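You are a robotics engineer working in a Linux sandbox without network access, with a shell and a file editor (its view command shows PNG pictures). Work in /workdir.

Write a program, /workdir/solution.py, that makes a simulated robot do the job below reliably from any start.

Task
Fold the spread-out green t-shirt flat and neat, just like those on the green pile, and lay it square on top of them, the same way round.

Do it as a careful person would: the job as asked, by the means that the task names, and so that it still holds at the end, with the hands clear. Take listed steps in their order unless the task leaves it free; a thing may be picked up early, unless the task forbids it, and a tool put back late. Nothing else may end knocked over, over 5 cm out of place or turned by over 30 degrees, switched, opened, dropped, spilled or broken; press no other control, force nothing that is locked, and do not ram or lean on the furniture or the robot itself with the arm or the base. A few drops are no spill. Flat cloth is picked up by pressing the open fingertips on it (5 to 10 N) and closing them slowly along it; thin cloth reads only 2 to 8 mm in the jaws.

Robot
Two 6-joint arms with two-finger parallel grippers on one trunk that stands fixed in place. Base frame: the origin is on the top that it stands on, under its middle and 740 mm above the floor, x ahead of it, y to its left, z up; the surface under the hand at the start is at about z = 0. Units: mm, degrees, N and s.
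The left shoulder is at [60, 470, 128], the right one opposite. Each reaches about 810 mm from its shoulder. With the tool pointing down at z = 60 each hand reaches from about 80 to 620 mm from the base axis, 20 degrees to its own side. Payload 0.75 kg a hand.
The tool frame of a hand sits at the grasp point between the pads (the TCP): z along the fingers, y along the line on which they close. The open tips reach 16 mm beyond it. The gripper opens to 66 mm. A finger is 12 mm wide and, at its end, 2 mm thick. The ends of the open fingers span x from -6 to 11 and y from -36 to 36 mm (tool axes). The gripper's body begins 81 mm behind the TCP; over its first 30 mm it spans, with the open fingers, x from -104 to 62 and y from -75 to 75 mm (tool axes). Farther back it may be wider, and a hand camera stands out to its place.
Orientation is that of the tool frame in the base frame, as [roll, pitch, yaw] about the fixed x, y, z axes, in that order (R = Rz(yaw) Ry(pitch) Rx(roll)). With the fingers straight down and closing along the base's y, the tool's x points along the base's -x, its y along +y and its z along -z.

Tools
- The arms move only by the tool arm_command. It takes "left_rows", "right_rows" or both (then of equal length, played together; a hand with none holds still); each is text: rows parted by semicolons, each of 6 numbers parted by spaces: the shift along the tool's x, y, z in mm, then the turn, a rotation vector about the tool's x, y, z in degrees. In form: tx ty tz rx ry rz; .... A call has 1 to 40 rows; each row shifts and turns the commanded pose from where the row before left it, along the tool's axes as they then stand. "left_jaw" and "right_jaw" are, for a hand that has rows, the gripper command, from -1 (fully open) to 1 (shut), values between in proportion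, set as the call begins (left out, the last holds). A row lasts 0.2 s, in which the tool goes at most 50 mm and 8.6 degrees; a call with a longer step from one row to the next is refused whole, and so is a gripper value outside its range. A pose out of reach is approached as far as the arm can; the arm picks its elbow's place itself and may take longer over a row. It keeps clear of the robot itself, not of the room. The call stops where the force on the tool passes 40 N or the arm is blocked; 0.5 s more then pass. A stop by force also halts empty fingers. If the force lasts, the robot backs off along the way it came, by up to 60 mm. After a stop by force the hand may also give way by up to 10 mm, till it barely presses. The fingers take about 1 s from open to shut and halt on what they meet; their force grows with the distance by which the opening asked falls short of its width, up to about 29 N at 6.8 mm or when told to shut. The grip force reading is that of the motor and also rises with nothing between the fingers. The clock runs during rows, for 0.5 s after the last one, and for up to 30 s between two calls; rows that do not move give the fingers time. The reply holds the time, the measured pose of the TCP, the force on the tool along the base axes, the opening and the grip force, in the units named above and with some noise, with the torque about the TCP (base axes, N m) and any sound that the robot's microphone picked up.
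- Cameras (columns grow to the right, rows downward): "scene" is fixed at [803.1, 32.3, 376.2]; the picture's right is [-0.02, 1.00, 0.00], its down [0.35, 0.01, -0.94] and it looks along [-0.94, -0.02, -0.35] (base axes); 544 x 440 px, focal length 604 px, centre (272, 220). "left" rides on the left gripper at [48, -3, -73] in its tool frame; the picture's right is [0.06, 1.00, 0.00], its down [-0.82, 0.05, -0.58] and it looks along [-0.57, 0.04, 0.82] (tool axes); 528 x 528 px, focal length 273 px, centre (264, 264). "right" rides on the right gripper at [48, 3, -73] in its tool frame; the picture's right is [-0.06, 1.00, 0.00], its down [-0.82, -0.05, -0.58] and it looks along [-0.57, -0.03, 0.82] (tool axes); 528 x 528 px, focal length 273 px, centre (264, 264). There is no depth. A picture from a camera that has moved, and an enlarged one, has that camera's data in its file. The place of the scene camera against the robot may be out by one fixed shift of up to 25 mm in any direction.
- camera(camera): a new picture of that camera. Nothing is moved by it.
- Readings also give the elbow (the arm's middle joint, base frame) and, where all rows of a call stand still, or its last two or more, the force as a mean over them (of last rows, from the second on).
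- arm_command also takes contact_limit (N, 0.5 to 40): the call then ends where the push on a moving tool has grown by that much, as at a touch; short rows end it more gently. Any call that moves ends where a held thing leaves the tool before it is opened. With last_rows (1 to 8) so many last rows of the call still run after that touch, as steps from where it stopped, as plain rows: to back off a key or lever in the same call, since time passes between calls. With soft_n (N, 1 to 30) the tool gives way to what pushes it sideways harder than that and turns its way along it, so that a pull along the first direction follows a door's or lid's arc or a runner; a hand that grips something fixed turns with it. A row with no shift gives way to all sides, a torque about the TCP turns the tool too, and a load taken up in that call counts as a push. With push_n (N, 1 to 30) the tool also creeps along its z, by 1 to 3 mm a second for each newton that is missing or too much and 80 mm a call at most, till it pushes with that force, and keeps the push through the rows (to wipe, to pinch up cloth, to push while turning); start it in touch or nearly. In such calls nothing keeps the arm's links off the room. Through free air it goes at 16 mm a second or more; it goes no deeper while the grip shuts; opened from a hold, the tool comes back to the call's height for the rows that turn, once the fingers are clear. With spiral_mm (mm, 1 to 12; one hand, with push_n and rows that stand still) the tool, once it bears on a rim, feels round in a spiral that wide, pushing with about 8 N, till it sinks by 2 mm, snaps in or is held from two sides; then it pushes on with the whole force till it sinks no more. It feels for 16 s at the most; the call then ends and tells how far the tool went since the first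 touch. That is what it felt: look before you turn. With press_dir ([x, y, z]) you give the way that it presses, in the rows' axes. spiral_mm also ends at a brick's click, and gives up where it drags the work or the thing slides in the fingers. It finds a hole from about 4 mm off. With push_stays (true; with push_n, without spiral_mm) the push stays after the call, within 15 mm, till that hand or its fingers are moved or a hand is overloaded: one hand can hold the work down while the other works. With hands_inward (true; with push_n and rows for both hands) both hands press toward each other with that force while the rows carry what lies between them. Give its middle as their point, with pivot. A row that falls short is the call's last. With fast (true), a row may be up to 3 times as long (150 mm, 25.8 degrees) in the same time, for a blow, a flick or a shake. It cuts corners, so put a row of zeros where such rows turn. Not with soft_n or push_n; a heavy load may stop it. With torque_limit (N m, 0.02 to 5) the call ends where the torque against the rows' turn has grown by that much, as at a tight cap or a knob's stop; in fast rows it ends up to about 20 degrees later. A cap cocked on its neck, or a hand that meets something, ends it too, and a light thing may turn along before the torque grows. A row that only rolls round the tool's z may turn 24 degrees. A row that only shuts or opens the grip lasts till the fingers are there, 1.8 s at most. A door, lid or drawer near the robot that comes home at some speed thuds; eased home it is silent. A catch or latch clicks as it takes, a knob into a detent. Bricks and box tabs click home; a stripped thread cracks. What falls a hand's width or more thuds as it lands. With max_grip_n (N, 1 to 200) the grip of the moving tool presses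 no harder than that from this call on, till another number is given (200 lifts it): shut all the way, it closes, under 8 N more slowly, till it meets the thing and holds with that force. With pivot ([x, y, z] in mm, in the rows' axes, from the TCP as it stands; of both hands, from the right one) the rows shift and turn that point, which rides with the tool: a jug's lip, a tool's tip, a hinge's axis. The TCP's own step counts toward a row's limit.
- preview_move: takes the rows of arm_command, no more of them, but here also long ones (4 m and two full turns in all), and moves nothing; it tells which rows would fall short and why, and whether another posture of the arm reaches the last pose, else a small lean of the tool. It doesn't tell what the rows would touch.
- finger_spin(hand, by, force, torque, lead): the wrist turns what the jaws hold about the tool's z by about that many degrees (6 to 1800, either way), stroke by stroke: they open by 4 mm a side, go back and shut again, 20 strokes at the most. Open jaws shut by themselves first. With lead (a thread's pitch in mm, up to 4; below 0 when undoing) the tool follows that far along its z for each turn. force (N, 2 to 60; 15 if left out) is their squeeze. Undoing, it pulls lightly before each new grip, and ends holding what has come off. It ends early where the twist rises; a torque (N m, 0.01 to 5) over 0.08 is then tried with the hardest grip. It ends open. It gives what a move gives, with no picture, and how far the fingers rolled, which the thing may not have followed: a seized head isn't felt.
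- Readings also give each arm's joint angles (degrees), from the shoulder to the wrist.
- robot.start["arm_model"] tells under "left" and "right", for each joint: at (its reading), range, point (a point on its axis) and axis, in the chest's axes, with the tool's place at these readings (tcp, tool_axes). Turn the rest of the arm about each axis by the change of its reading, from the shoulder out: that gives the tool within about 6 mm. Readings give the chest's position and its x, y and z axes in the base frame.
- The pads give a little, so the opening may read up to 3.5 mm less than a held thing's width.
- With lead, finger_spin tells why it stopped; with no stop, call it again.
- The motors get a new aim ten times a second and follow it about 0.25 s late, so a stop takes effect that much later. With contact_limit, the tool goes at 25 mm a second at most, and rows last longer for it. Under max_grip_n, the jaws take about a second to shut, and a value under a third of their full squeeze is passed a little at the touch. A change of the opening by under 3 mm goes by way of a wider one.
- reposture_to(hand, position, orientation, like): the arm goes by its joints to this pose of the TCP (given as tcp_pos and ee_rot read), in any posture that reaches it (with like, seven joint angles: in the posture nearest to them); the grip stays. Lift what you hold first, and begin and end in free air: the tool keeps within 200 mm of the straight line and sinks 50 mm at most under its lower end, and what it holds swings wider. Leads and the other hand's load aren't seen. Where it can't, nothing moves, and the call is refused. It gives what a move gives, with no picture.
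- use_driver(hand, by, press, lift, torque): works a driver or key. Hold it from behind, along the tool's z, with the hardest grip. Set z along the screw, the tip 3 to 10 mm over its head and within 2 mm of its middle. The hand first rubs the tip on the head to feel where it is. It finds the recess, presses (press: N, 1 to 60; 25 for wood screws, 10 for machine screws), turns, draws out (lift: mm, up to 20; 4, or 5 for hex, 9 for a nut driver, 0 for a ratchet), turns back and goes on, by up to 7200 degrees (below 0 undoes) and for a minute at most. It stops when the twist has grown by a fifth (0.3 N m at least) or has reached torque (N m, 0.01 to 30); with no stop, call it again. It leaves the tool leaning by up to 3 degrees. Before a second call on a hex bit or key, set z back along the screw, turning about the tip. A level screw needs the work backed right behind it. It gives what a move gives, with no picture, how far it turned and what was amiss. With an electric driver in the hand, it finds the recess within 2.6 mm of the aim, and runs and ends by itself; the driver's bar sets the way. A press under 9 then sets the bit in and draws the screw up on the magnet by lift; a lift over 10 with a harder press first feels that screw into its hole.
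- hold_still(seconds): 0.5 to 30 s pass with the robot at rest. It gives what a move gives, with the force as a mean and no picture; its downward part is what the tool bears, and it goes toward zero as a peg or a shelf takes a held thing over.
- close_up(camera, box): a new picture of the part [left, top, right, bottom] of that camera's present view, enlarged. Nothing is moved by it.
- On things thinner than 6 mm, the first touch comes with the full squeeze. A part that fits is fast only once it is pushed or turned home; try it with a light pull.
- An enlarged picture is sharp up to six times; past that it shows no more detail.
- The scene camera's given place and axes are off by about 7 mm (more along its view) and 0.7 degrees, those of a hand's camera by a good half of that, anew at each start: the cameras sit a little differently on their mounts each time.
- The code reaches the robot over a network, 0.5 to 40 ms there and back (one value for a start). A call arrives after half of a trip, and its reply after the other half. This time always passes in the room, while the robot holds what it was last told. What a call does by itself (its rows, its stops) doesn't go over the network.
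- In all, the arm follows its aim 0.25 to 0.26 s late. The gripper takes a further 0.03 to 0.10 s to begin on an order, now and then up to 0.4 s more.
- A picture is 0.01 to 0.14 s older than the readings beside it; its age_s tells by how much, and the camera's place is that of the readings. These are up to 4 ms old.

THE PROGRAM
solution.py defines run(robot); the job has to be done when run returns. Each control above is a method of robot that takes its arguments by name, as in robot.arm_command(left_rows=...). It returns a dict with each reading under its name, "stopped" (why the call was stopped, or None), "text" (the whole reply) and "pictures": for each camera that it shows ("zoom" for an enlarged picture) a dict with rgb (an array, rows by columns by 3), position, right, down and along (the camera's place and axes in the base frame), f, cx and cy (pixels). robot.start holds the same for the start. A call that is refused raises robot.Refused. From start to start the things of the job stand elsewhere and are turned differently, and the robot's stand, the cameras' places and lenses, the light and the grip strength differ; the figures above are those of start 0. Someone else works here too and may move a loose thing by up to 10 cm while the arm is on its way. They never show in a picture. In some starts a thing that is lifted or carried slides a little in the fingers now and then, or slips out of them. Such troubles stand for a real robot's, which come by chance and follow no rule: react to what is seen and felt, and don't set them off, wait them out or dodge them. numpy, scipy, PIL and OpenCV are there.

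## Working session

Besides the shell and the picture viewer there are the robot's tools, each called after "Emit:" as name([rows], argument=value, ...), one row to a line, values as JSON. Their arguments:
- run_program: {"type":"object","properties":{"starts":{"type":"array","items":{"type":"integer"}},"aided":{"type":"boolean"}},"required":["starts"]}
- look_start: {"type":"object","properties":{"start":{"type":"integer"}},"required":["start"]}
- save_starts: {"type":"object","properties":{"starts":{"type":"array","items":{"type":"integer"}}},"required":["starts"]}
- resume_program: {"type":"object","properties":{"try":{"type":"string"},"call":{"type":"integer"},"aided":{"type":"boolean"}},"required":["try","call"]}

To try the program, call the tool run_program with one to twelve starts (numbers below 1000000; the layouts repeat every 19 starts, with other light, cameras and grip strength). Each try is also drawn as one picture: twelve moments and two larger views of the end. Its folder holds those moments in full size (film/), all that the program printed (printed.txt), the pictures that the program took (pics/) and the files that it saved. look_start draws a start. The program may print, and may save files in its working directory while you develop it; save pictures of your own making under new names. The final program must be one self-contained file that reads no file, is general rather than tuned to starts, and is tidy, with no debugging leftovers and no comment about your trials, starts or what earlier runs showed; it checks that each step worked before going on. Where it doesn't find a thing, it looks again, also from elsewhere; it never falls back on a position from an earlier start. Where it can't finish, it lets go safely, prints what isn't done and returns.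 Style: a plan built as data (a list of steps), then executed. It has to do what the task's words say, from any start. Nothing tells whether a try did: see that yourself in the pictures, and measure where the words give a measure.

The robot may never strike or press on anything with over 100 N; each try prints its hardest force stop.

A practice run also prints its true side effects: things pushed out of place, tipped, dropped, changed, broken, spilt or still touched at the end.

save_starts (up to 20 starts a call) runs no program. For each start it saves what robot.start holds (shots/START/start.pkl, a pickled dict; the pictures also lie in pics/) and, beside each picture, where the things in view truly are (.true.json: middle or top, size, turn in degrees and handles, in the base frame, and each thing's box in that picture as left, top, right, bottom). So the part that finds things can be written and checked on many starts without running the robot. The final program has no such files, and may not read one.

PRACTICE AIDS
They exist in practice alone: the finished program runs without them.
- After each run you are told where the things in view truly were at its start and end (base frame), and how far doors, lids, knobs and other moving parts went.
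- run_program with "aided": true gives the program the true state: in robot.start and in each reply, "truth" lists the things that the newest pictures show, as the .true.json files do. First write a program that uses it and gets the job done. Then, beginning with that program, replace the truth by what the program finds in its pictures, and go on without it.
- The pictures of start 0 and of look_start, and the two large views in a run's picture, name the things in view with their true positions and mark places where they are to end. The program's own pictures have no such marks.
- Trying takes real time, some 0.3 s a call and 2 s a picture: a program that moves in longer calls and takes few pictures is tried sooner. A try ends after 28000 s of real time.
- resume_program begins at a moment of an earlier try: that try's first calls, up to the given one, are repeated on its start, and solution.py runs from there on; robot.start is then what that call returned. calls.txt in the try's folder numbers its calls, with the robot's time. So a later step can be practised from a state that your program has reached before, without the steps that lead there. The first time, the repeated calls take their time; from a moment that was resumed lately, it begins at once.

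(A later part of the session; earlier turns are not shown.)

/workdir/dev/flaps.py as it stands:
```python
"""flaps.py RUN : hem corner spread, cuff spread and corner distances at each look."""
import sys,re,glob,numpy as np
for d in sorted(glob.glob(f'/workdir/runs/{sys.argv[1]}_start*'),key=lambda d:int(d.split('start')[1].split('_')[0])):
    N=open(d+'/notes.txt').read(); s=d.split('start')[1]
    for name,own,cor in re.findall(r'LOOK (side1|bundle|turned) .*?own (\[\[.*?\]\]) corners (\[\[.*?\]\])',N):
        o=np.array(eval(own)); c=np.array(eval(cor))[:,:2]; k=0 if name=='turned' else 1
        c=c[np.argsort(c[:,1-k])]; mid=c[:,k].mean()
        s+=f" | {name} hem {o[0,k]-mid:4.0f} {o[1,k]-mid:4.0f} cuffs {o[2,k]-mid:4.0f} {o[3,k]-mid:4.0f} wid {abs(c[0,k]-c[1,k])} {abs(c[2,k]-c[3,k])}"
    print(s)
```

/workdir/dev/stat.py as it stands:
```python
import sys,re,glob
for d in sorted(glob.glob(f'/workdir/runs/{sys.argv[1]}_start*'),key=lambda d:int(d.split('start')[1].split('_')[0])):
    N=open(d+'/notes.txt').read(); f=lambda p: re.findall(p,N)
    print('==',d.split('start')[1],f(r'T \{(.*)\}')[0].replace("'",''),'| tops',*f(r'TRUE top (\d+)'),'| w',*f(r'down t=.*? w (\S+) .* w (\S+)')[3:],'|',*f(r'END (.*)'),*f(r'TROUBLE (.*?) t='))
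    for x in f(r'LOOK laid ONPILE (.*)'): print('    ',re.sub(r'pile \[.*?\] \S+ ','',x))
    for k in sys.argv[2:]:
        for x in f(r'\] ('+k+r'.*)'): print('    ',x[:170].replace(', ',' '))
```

Emit:
run_program(starts=[191,192,193,194,195,196,197,198,199,200,201,202], aided=true)

```text
start 191: the program ran to its end; ended at 322 s after 188 calls; force stops 0; side effects: ct pile was pushed out of place; picture: runs/033_start191/film.png
truly, at the start (base frame, mm): green t-shirt middle [282.0, 20.0, 2.0], its own corners (two of the hem, then the upper outer ends) [[21.0, 135.0, 2.0], [90.0, -190.0, 2.0], [446.0, -203.0, 3.0], [342.0, 291.0, 3.0]], the middle of its top edge [481.0, 62.0, 2.0], 100% lying open; folded green t-shirt middle [374.0, 459.0, 52.0], turned 90.0 degrees; folded green t-shirt middle [368.0, 465.0, 31.0], turned 91.0 degrees; folded green t-shirt middle [365.0, 461.0, 10.0], turned 89.0 degrees
truly, at the end (base frame, mm): green t-shirt middle [387.0, 74.0, 48.0], its own corners (two of the hem, then the upper outer ends) [[294.0, 104.0, 72.0], [318.0, 188.0, 88.0], [356.0, 30.0, 12.0], [444.0, 34.0, 10.0]], the middle of its top edge [414.0, -59.0, 2.0], 33% lying open; folded green t-shirt middle [371.0, 160.0, 52.0], turned 90.0 degrees; folded green t-shirt middle [365.0, 163.0, 31.0], turned 92.0 degrees; folded green t-shirt middle [362.0, 160.0, 10.0], turned 92.0 degrees
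TROUBLE lay the shirt on the pile what was taken for the pile is not the size of a folded shirt

start 192: the program ran to its end; ended at 319 s after 187 calls; force stops 0; side effects: ct pile was pushed out of place; picture: runs/033_start192/film.png
truly, at the start (base frame, mm): green t-shirt middle [284.0, -69.0, 2.0], its own corners (two of the hem, then the upper outer ends) [[53.0, 99.0, 2.0], [52.0, -234.0, 2.0], [397.0, -322.0, 3.0], [400.0, 183.0, 3.0]], the middle of its top edge [487.0, -70.0, 2.0], 100% lying open; folded green t-shirt middle [324.0, 359.0, 52.0], turned 90.0 degrees; folded green t-shirt middle [318.0, 365.0, 31.0], turned 91.0 degrees; folded green t-shirt middle [315.0, 361.0, 10.0], turned 89.0 degrees
truly, at the end (base frame, mm): green t-shirt middle [354.0, 97.0, 55.0], its own corners (two of the hem, then the upper outer ends) [[262.0, 135.0, 69.0], [254.0, 181.0, 76.0], [338.0, 48.0, 11.0], [423.0, 59.0, 32.0]], the middle of its top edge [411.0, -13.0, 2.0], 32% lying open; folded green t-shirt middle [312.0, 157.0, 52.0], turned 85.0 degrees; folded green t-shirt middle [309.0, 165.0, 31.0], turned 86.0 degrees; folded green t-shirt middle [305.0, 163.0, 10.0], turned 86.0 degrees
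TROUBLE lay the shirt on the pile what was taken for the pile is not the size of a folded shirt

start 193: the program ran to its end; ended at 331 s after 190 calls; force stops 0; side effects: ct pile was pushed out of place; picture: runs/033_start193/film.png
truly, at the start (base frame, mm): green t-shirt middle [264.0, 73.0, 2.0], its own corners (two of the hem, then the upper outer ends) [[13.0, 209.0, 2.0], [56.0, -122.0, 2.0], [410.0, -163.0, 3.0], [346.0, 338.0, 3.0]], the middle of its top edge [465.0, 98.0, 2.0], 100% lying open; folded green t-shirt middle [324.0, 509.0, 52.0], turned 90.0 degrees; folded green t-shirt middle [318.0, 515.0, 31.0], turned 91.0 degrees; folded green t-shirt middle [315.0, 511.0, 10.0], turned 89.0 degrees
truly, at the end (base frame, mm): green t-shirt middle [347.0, 159.0, 83.0], its own corners (two of the hem, then the upper outer ends) [[309.0, 172.0, 92.0], [222.0, 257.0, 79.0], [369.0, 142.0, 115.0], [385.0, 99.0, 102.0]], the middle of its top edge [288.0, 53.0, 45.0], 26% lying open; folded green t-shirt middle [321.0, 163.0, 52.0], turned 90.0 degrees; folded green t-shirt middle [315.0, 166.0, 31.0], turned 91.0 degrees; folded green t-shirt middle [312.0, 163.0, 10.0], turned 91.0 degrees
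TROUBLE lay the shirt on the pile no folded shirt shows its print there

start 194: the program ran to its end; ended at 356 s after 203 calls; force stops 0; side effects: none; picture: runs/033_start194/film.png
truly, at the start (base frame, mm): green t-shirt middle [320.0, 83.0, 2.0], its own corners (two of the hem, then the upper outer ends) [[71.0, 221.0, 2.0], [110.0, -110.0, 2.0], [464.0, -154.0, 3.0], [404.0, 347.0, 3.0]], the middle of its top edge [522.0, 107.0, 2.0], 100% lying open; folded green t-shirt middle [374.0, 509.0, 52.0], turned 90.0 degrees; folded green t-shirt middle [368.0, 515.0, 31.0], turned 91.0 degrees; folded green t-shirt middle [365.0, 511.0, 10.0], turned 89.0 degrees
truly, at the end (base frame, mm): green t-shirt middle [400.0, 508.0, 77.0], its own corners (two of the hem, then the upper outer ends) [[308.0, 405.0, 73.0], [350.0, 582.0, 68.0], [354.0, 497.0, 68.0], [341.0, 507.0, 74.0]], the middle of its top edge [284.0, 533.0, 64.0], 30% lying open; folded green t-shirt middle [374.0, 501.0, 52.0], turned 87.0 degrees; folded green t-shirt middle [370.0, 507.0, 31.0], turned 87.0 degrees; folded green t-shirt middle [369.0, 507.0, 10.0], turned 87.0 degrees

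start 195: the program ran to its end; ended at 341 s after 203 calls; force stops 0; side effects: none; picture: runs/033_start195/film.png
truly, at the start (base frame, mm): green t-shirt middle [316.0, -49.0, 2.0], its own corners (two of the hem, then the upper outer ends) [[90.0, 124.0, 2.0], [79.0, -208.0, 2.0], [423.0, -305.0, 3.0], [439.0, 199.0, 3.0]], the middle of its top edge [519.0, -56.0, 2.0], 100% lying open; folded green t-shirt middle [374.0, 359.0, 52.0], turned 90.0 degrees; folded green t-shirt middle [368.0, 365.0, 31.0], turned 91.0 degrees; folded green t-shirt middle [365.0, 361.0, 10.0], turned 89.0 degrees
truly, at the end (base frame, mm): green t-shirt middle [386.0, 369.0, 72.0], its own corners (two of the hem, then the upper outer ends) [[297.0, 270.0, 67.0], [308.0, 455.0, 67.0], [332.0, 348.0, 69.0], [326.0, 383.0, 78.0]], the middle of its top edge [265.0, 380.0, 64.0], 32% lying open; folded green t-shirt middle [370.0, 362.0, 52.0], turned 88.0 degrees; folded green t-shirt middle [366.0, 367.0, 31.0], turned 88.0 degrees; folded green t-shirt middle [363.0, 367.0, 10.0], turned 88.0 degrees

start 196: the program ran to its end; ended at 349 s after 202 calls; force stops 0; side effects: none; picture: runs/033_start196/film.png
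truly, at the start (base frame, mm): green t-shirt middle [320.0, -40.0, 2.0], its own corners (two of the hem, then the upper outer ends) [[80.0, 114.0, 2.0], [98.0, -219.0, 2.0], [449.0, -285.0, 3.0], [421.0, 219.0, 3.0]], the middle of its top edge [523.0, -28.0, 2.0], 100% lying open; folded green t-shirt middle [374.0, 359.0, 52.0], turned 90.0 degrees; folded green t-shirt middle [368.0, 365.0, 31.0], turned 91.0 degrees; folded green t-shirt middle [365.0, 361.0, 10.0], turned 89.0 degrees
truly, at the end (base frame, mm): green t-shirt middle [370.0, 361.0, 79.0], its own corners (two of the hem, then the upper outer ends) [[412.0, 404.0, 139.0], [267.0, 477.0, 86.0], [318.0, 316.0, 103.0], [409.0, 280.0, 82.0]], the middle of its top edge [332.0, 261.0, 22.0], 24% lying open; folded green t-shirt middle [353.0, 362.0, 52.0], turned 91.0 degrees; folded green t-shirt middle [347.0, 363.0, 31.0], turned 92.0 degrees; folded green t-shirt middle [345.0, 362.0, 10.0], turned 91.0 degrees

start 197: the program ran to its end; ended at 352 s after 203 calls; force stops 0; side effects: none; picture: runs/033_start197/film.png
truly, at the start (base frame, mm): green t-shirt middle [297.0, -35.0, 2.0], its own corners (two of the hem, then the upper outer ends) [[64.0, 130.0, 2.0], [67.0, -203.0, 2.0], [414.0, -286.0, 3.0], [410.0, 218.0, 3.0]], the middle of its top edge [500.0, -33.0, 2.0], 100% lying open; folded green t-shirt middle [324.0, 409.0, 52.0], turned 90.0 degrees; folded green t-shirt middle [318.0, 415.0, 31.0], turned 91.0 degrees; folded green t-shirt middle [315.0, 411.0, 10.0], turned 89.0 degrees
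truly, at the end (base frame, mm): green t-shirt middle [343.0, 408.0, 73.0], its own corners (two of the hem, then the upper outer ends) [[254.0, 335.0, 67.0], [276.0, 517.0, 52.0], [275.0, 400.0, 69.0], [285.0, 315.0, 70.0]], the middle of its top edge [220.0, 420.0, 64.0], 32% lying open; folded green t-shirt middle [326.0, 407.0, 52.0], turned 89.0 degrees; folded green t-shirt middle [322.0, 413.0, 31.0], turned 90.0 degrees; folded green t-shirt middle [319.0, 413.0, 10.0], turned 89.0 degrees

start 198: the program ran to its end; ended at 355 s after 203 calls; force stops 0; side effects: none; picture: runs/033_start198/film.png
truly, at the start (base frame, mm): green t-shirt middle [314.0, -54.0, 2.0], its own corners (two of the hem, then the upper outer ends) [[71.0, 96.0, 2.0], [95.0, -236.0, 2.0], [447.0, -297.0, 3.0], [411.0, 206.0, 3.0]], the middle of its top edge [516.0, -39.0, 2.0], 100% lying open; folded green t-shirt middle [374.0, 409.0, 52.0], turned 90.0 degrees; folded green t-shirt middle [368.0, 415.0, 31.0], turned 91.0 degrees; folded green t-shirt middle [365.0, 411.0, 10.0], turned 89.0 degrees
truly, at the end (base frame, mm): green t-shirt middle [393.0, 412.0, 72.0], its own corners (two of the hem, then the upper outer ends) [[293.0, 315.0, 63.0], [306.0, 508.0, 67.0], [352.0, 379.0, 68.0], [318.0, 419.0, 68.0]], the middle of its top edge [281.0, 432.0, 64.0], 31% lying open; folded green t-shirt middle [378.0, 408.0, 52.0], turned 85.0 degrees; folded green t-shirt middle [375.0, 414.0, 31.0], turned 87.0 degrees; folded green t-shirt middle [372.0, 414.0, 10.0], turned 87.0 degrees

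start 199: the program ran to its end; ended at 283 s after 172 calls; force stops 0; side effects: ct pile was pushed out of place; ct tee is still touched; picture: runs/033_start199/film.png
truly, at the start (base frame, mm): green t-shirt middle [324.0, -100.0, 2.0], its own corners (two of the hem, then the upper outer ends) [[108.0, 87.0, 2.0], [79.0, -245.0, 2.0], [415.0, -361.0, 3.0], [459.0, 141.0, 3.0]], the middle of its top edge [526.0, -118.0, 2.0], 100% lying open; folded green t-shirt middle [374.0, 309.0, 52.0], turned 90.0 degrees; folded green t-shirt middle [368.0, 315.0, 31.0], turned 91.0 degrees; folded green t-shirt middle [365.0, 311.0, 10.0], turned 89.0 degrees
truly, at the end (base frame, mm): green t-shirt middle [285.0, -116.0, 18.0], its own corners (two of the hem, then the upper outer ends) [[206.0, -14.0, 28.0], [311.0, 6.0, 14.0], [221.0, -122.0, 26.0], [280.0, -119.0, 50.0]], the middle of its top edge [360.0, -97.0, 26.0], 31% lying open; folded green t-shirt middle [362.0, 166.0, 10.0], turned 92.0 degrees; folded green t-shirt middle [373.0, 165.0, 52.0], turned 91.0 degrees; folded green t-shirt middle [367.0, 168.0, 31.0], turned 92.0 degrees
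TROUBLE lay the shirt on the pile the left hand cannot reach [344. -32.   3.]

start 200: the program ran to its end; ended at 315 s after 190 calls; force stops 0; side effects: ct pile was pushed out of place; picture: runs/033_start200/film.png
truly, at the start (base frame, mm): green t-shirt middle [297.0, 20.0, 2.0], its own corners (two of the hem, then the upper outer ends) [[61.0, 180.0, 2.0], [71.0, -153.0, 2.0], [419.0, -229.0, 3.0], [404.0, 276.0, 3.0]], the middle of its top edge [500.0, 26.0, 2.0], 100% lying open; folded green t-shirt middle [374.0, 409.0, 52.0], turned 90.0 degrees; folded green t-shirt middle [368.0, 415.0, 31.0], turned 91.0 degrees; folded green t-shirt middle [365.0, 411.0, 10.0], turned 89.0 degrees
truly, at the end (base frame, mm): green t-shirt middle [377.0, 183.0, 79.0], its own corners (two of the hem, then the upper outer ends) [[274.0, 86.0, 109.0], [270.0, 169.0, 94.0], [392.0, 149.0, 77.0], [431.0, 174.0, 104.0]], the middle of its top edge [357.0, 266.0, 84.0], 29% lying open; folded green t-shirt middle [368.0, 155.0, 52.0], turned 90.0 degrees; folded green t-shirt middle [361.0, 158.0, 31.0], turned 92.0 degrees; folded green t-shirt middle [359.0, 157.0, 10.0], turned 91.0 degrees
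TROUBLE lay the shirt on the pile no folded shirt shows its print there

start 201: the program ran to its end; ended at 350 s after 203 calls; force stops 0; side effects: none; picture: runs/033_start201/film.png
truly, at the start (base frame, mm): green t-shirt middle [301.0, -2.0, 2.0], its own corners (two of the hem, then the upper outer ends) [[55.0, 141.0, 2.0], [87.0, -190.0, 2.0], [439.0, -243.0, 3.0], [391.0, 260.0, 3.0]], the middle of its top edge [503.0, 17.0, 2.0], 100% lying open; folded green t-shirt middle [374.0, 409.0, 52.0], turned 90.0 degrees; folded green t-shirt middle [368.0, 415.0, 31.0], turned 91.0 degrees; folded green t-shirt middle [365.0, 411.0, 10.0], turned 89.0 degrees
truly, at the end (base frame, mm): green t-shirt middle [404.0, 399.0, 74.0], its own corners (two of the hem, then the upper outer ends) [[326.0, 332.0, 73.0], [310.0, 484.0, 69.0], [340.0, 402.0, 72.0], [340.0, 414.0, 77.0]], the middle of its top edge [288.0, 383.0, 64.0], 30% lying open; folded green t-shirt middle [375.0, 407.0, 52.0], turned 87.0 degrees; folded green t-shirt middle [369.0, 409.0, 31.0], turned 88.0 degrees; folded green t-shirt middle [367.0, 401.0, 10.0], turned 88.0 degrees

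start 202: the program ran to its end; ended at 341 s after 203 calls; force stops 0; side effects: none; picture: runs/033_start202/film.png
truly, at the start (base frame, mm): green t-shirt middle [290.0, -15.0, 2.0], its own corners (two of the hem, then the upper outer ends) [[74.0, 172.0, 2.0], [45.0, -160.0, 2.0], [382.0, -276.0, 3.0], [426.0, 227.0, 3.0]], the middle of its top edge [492.0, -32.0, 2.0], 100% lying open; folded green t-shirt middle [374.0, 409.0, 52.0], turned 90.0 degrees; folded green t-shirt middle [368.0, 415.0, 31.0], turned 91.0 degrees; folded green t-shirt middle [365.0, 411.0, 10.0], turned 89.0 degrees
truly, at the end (base frame, mm): green t-shirt middle [397.0, 404.0, 73.0], its own corners (two of the hem, then the upper outer ends) [[305.0, 313.0, 69.0], [311.0, 506.0, 66.0], [341.0, 396.0, 72.0], [344.0, 398.0, 82.0]], the middle of its top edge [283.0, 407.0, 64.0], 30% lying open; folded green t-shirt middle [379.0, 401.0, 52.0], turned 87.0 degrees; folded green t-shirt middle [375.0, 406.0, 31.0], turned 88.0 degrees; folded green t-shirt middle [372.0, 405.0, 10.0], turned 88.0 degrees
```

```bash
cd /workdir && python3 dev/stat.py 033 | sed 's/end: -1.*touch: 5/OPEN/' && python3 dev/flaps.py 033 | sed 's/| side1[^|]*//' && python3 dev/ends.py 033
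```

```text
== 191 OPEN | tops 23 31 39 39 51 51 | w ('5.1', '4.2') ('3.3', '4.5') | what was taken for the pile is not the size of a folded shirt
== 192 OPEN | tops 22 25 32 36 46 46 | w ('3.5', '4.3') ('4.3', '1.3') | what was taken for the pile is not the size of a folded shirt
== 193 OPEN | tops 19 27 39 38 49 49 | w ('4.7', '6.0') ('3.4', '3.0') | no folded shirt shows its print there
== 194  | tops 22 23 38 48 40 40 | w ('7.6', '5.8') ('6.5', '6.3') | height 48.0 print shift [-5.1 22.4] 
     top 107 neck [-91. 27.] corners [[123 94] [-75 112] [-85 -84] [117 -78]] hem [[-61 -101] [-28 79]] 
== 195  | tops 23 30 37 41 36 36 | w ('5.9', '7.0') ('5.9', '5.9') | height 29.0 print shift [-18.8 11.8] 
     top 97 neck [-107. 14.] corners [[111 -87] [116 98] [-91 112] [-85 -92]] hem [[-69 -95] [-67 90]] 
== 196 OPEN | tops 21 41 39 37 58 58 | w ('3.4', '5.0') ('4.5', '4.8') | height 20.0 print shift [38.2 -58.1] 
     top 138 neck [-26. -114.] corners [[95 83] [-95 121] [-57 -121] [73 -107]] hem [[62 44] [-84 114]] 
== 197  | tops 20 37 37 36 43 43 | w ('6.3', '5.6') ('6.9', '5.9') | height 24.0 print shift [-13.1 7.8] 
     top 96 neck [-106. 11.] corners [[106 -104] [115 88] [-102 92] [-98 -89]] hem [[-71 -74] [-52 109]] 
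== 198  | tops 21 39 41 39 38 38 | w ('6.0', '7.5') ('7.2', '4.8') | height 27.0 print shift [-5.7 8.4] 
     top 97 neck [-99. 15.] corners [[114 -79] [117 89] [-80 113] [-76 -114]] hem [[-78 -103] [-80 91]] 
== 199 OPEN | tops 23 39 38 37 64 64 | w ('4.3', '4.1') | the left hand cannot reach [344. -32. 3.]
== 200 OPEN | tops 24 39 41 50 60 60 | w ('4.0', '4.0') ('6.8', '6.4') | no folded shirt shows its print there
== 201  | tops 27 41 42 48 48 48 | w ('6.4', '6.0') ('4.0', '7.2') | height 38.0 print shift [6.6 -9.9] 
     top 96 neck [-86. -28.] corners [[132 -85] [121 85] [-92 72] [-71 -107]] hem [[-47 -77] [-67 73]] 
== 202  | tops 21 32 29 38 42 42 | w ('6.2', '5.9') ('6.6', '6.6') | height 29.0 print shift [-5.9 4.1] 
     top 101 neck [-96. 1.] corners [[119 -84] [114 93] [-89 102] [-66 -107]] hem [[-70 -93] [-72 103]] 
191 | bundle hem   56  -42 cuffs   44  -38 wid 175 195 | turned hem  -54   30 cuffs  -36   42 wid 195 165
192 | bundle hem   44  -26 cuffs   56  -31 wid 177 195 | turned hem  -24   24 cuffs  -50   28 wid 194 144
193 | bundle hem   45  -52 cuffs   44  -31 wid 178 197 | turned hem  -27   75 cuffs    6  -33 wid 231 190
194 | bundle hem   40  -64 cuffs   36  -43 wid 188 197 | turned hem  125  -86 cuffs   29  -17 wid 194 171
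195 | bundle hem   57  -62 cuffs   34  -48 wid 201 200 | turned hem  124 -101 cuffs   25   -1 wid 208 189
196 | bundle hem   54  -59 cuffs   68  -44 wid 174 177 | turned hem  -53   87 cuffs    7  -33 wid 225 196
197 | bundle hem   56  -53 cuffs    4   65 wid 191 208 | turned hem   92 -106 cuffs   16   81 wid 172 193
198 | bundle hem   57  -56 cuffs   58  -35 wid 176 197 | turned hem   90 -105 cuffs   37   -7 wid 196 181
199 | bundle hem   47  -55 cuffs   64  -32 wid 181 197 | turned hem  -66   37 cuffs  -49    7 wid 165 173
200 | bundle hem   54  -50 cuffs   34   -0 wid 177 197 | turned hem  -54    1 cuffs  -24    5 wid 98 123
201 | bundle hem   51  -47 cuffs   44  -32 wid 156 190 | turned hem  128 -106 cuffs   10  -10 wid 181 148
202 | bundle hem   66  -67 cuffs   41  -26 wid 200 201 | turned hem  141 -106 cuffs   18  -10 wid 200 188
ok
```

View /workdir/pics/t.png

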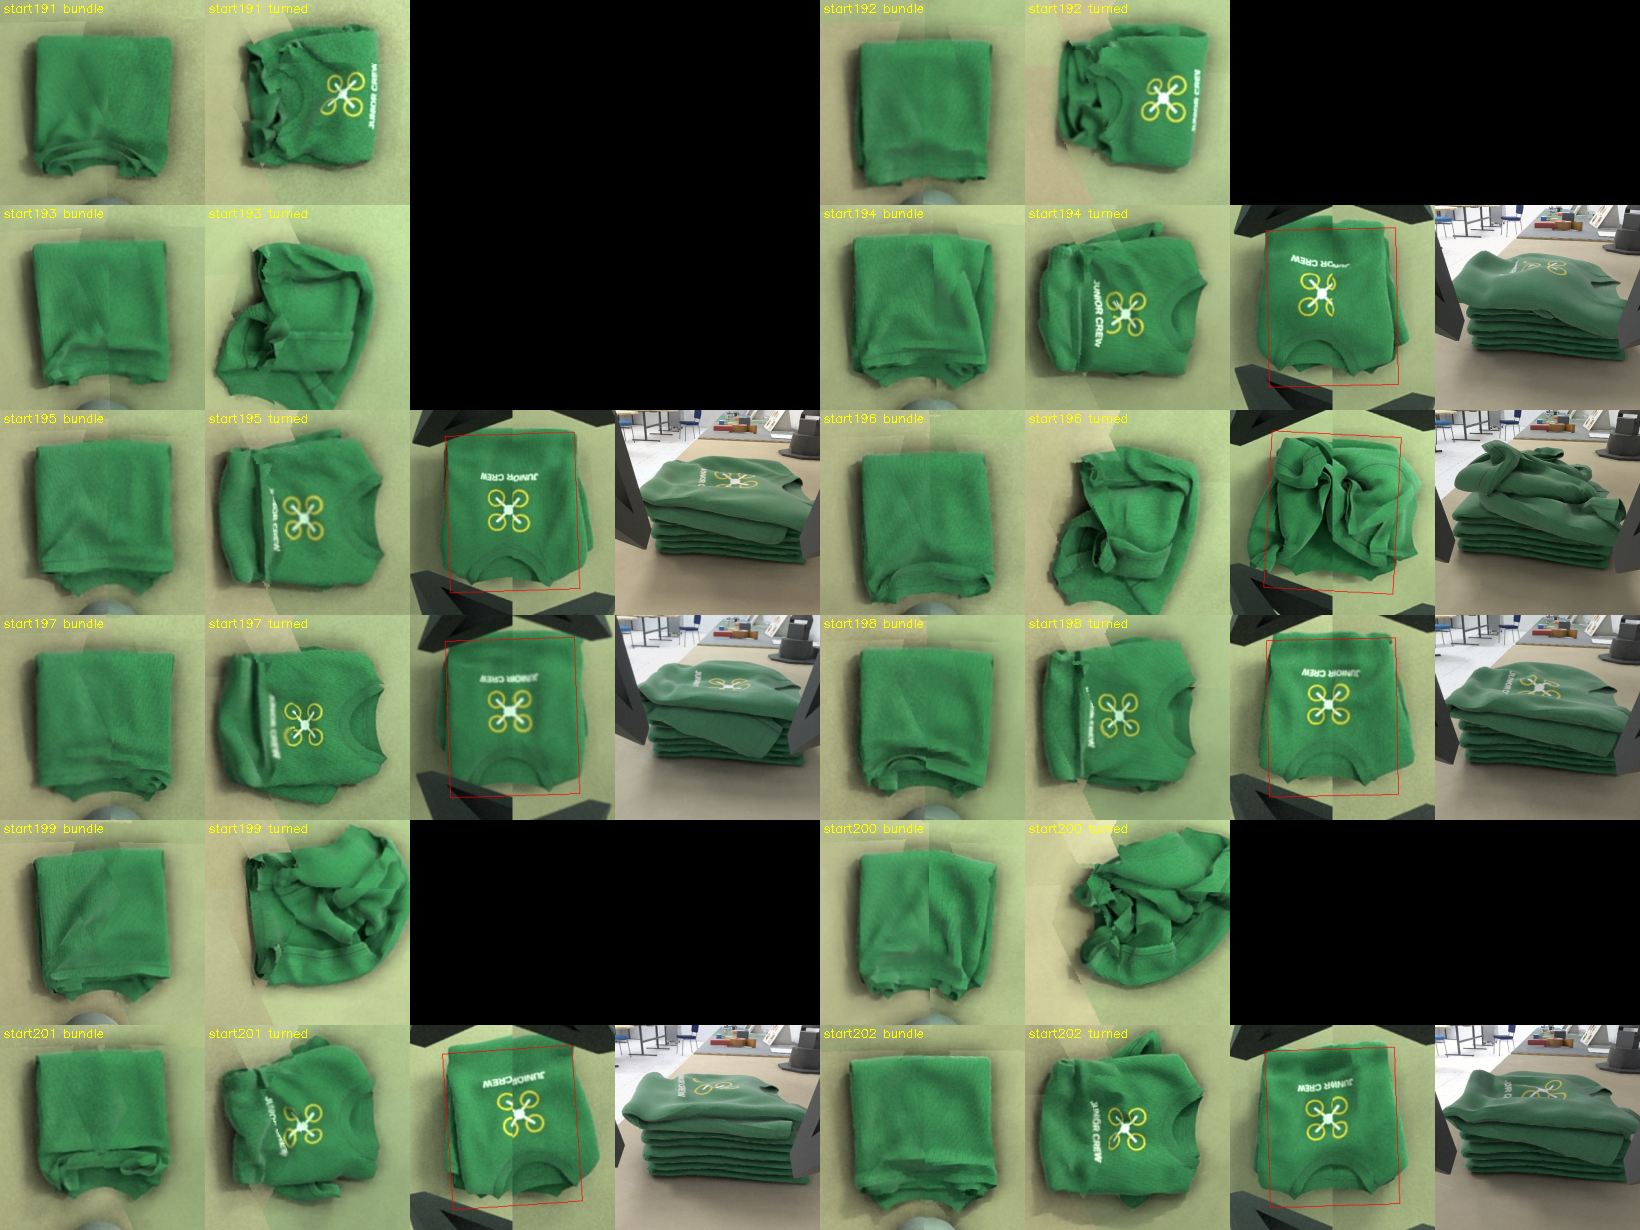

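```bash
cd /workdir && python3 - <<'E'
import cv2,numpy as np
rows=[]
for s in (195,198,202):
    ims=[]
    for k,(x0,y0) in enumerate(((130,40),(10,40),(10,70),(60,120))):
        im=cv2.imread(f'runs/033_start{s}/s_h{k}.png'); im=np.uint8(255*(im/255.)**0.65)
        ims.append(cv2.resize(im[y0:y0+300,x0:x0+280],(392,420),interpolation=cv2.INTER_CUBIC))
    rows.append(np.hstack(ims))
cv2.imwrite('pics/t.png',np.vstack(rows)); print('ok')
E
```

```text
ok
```

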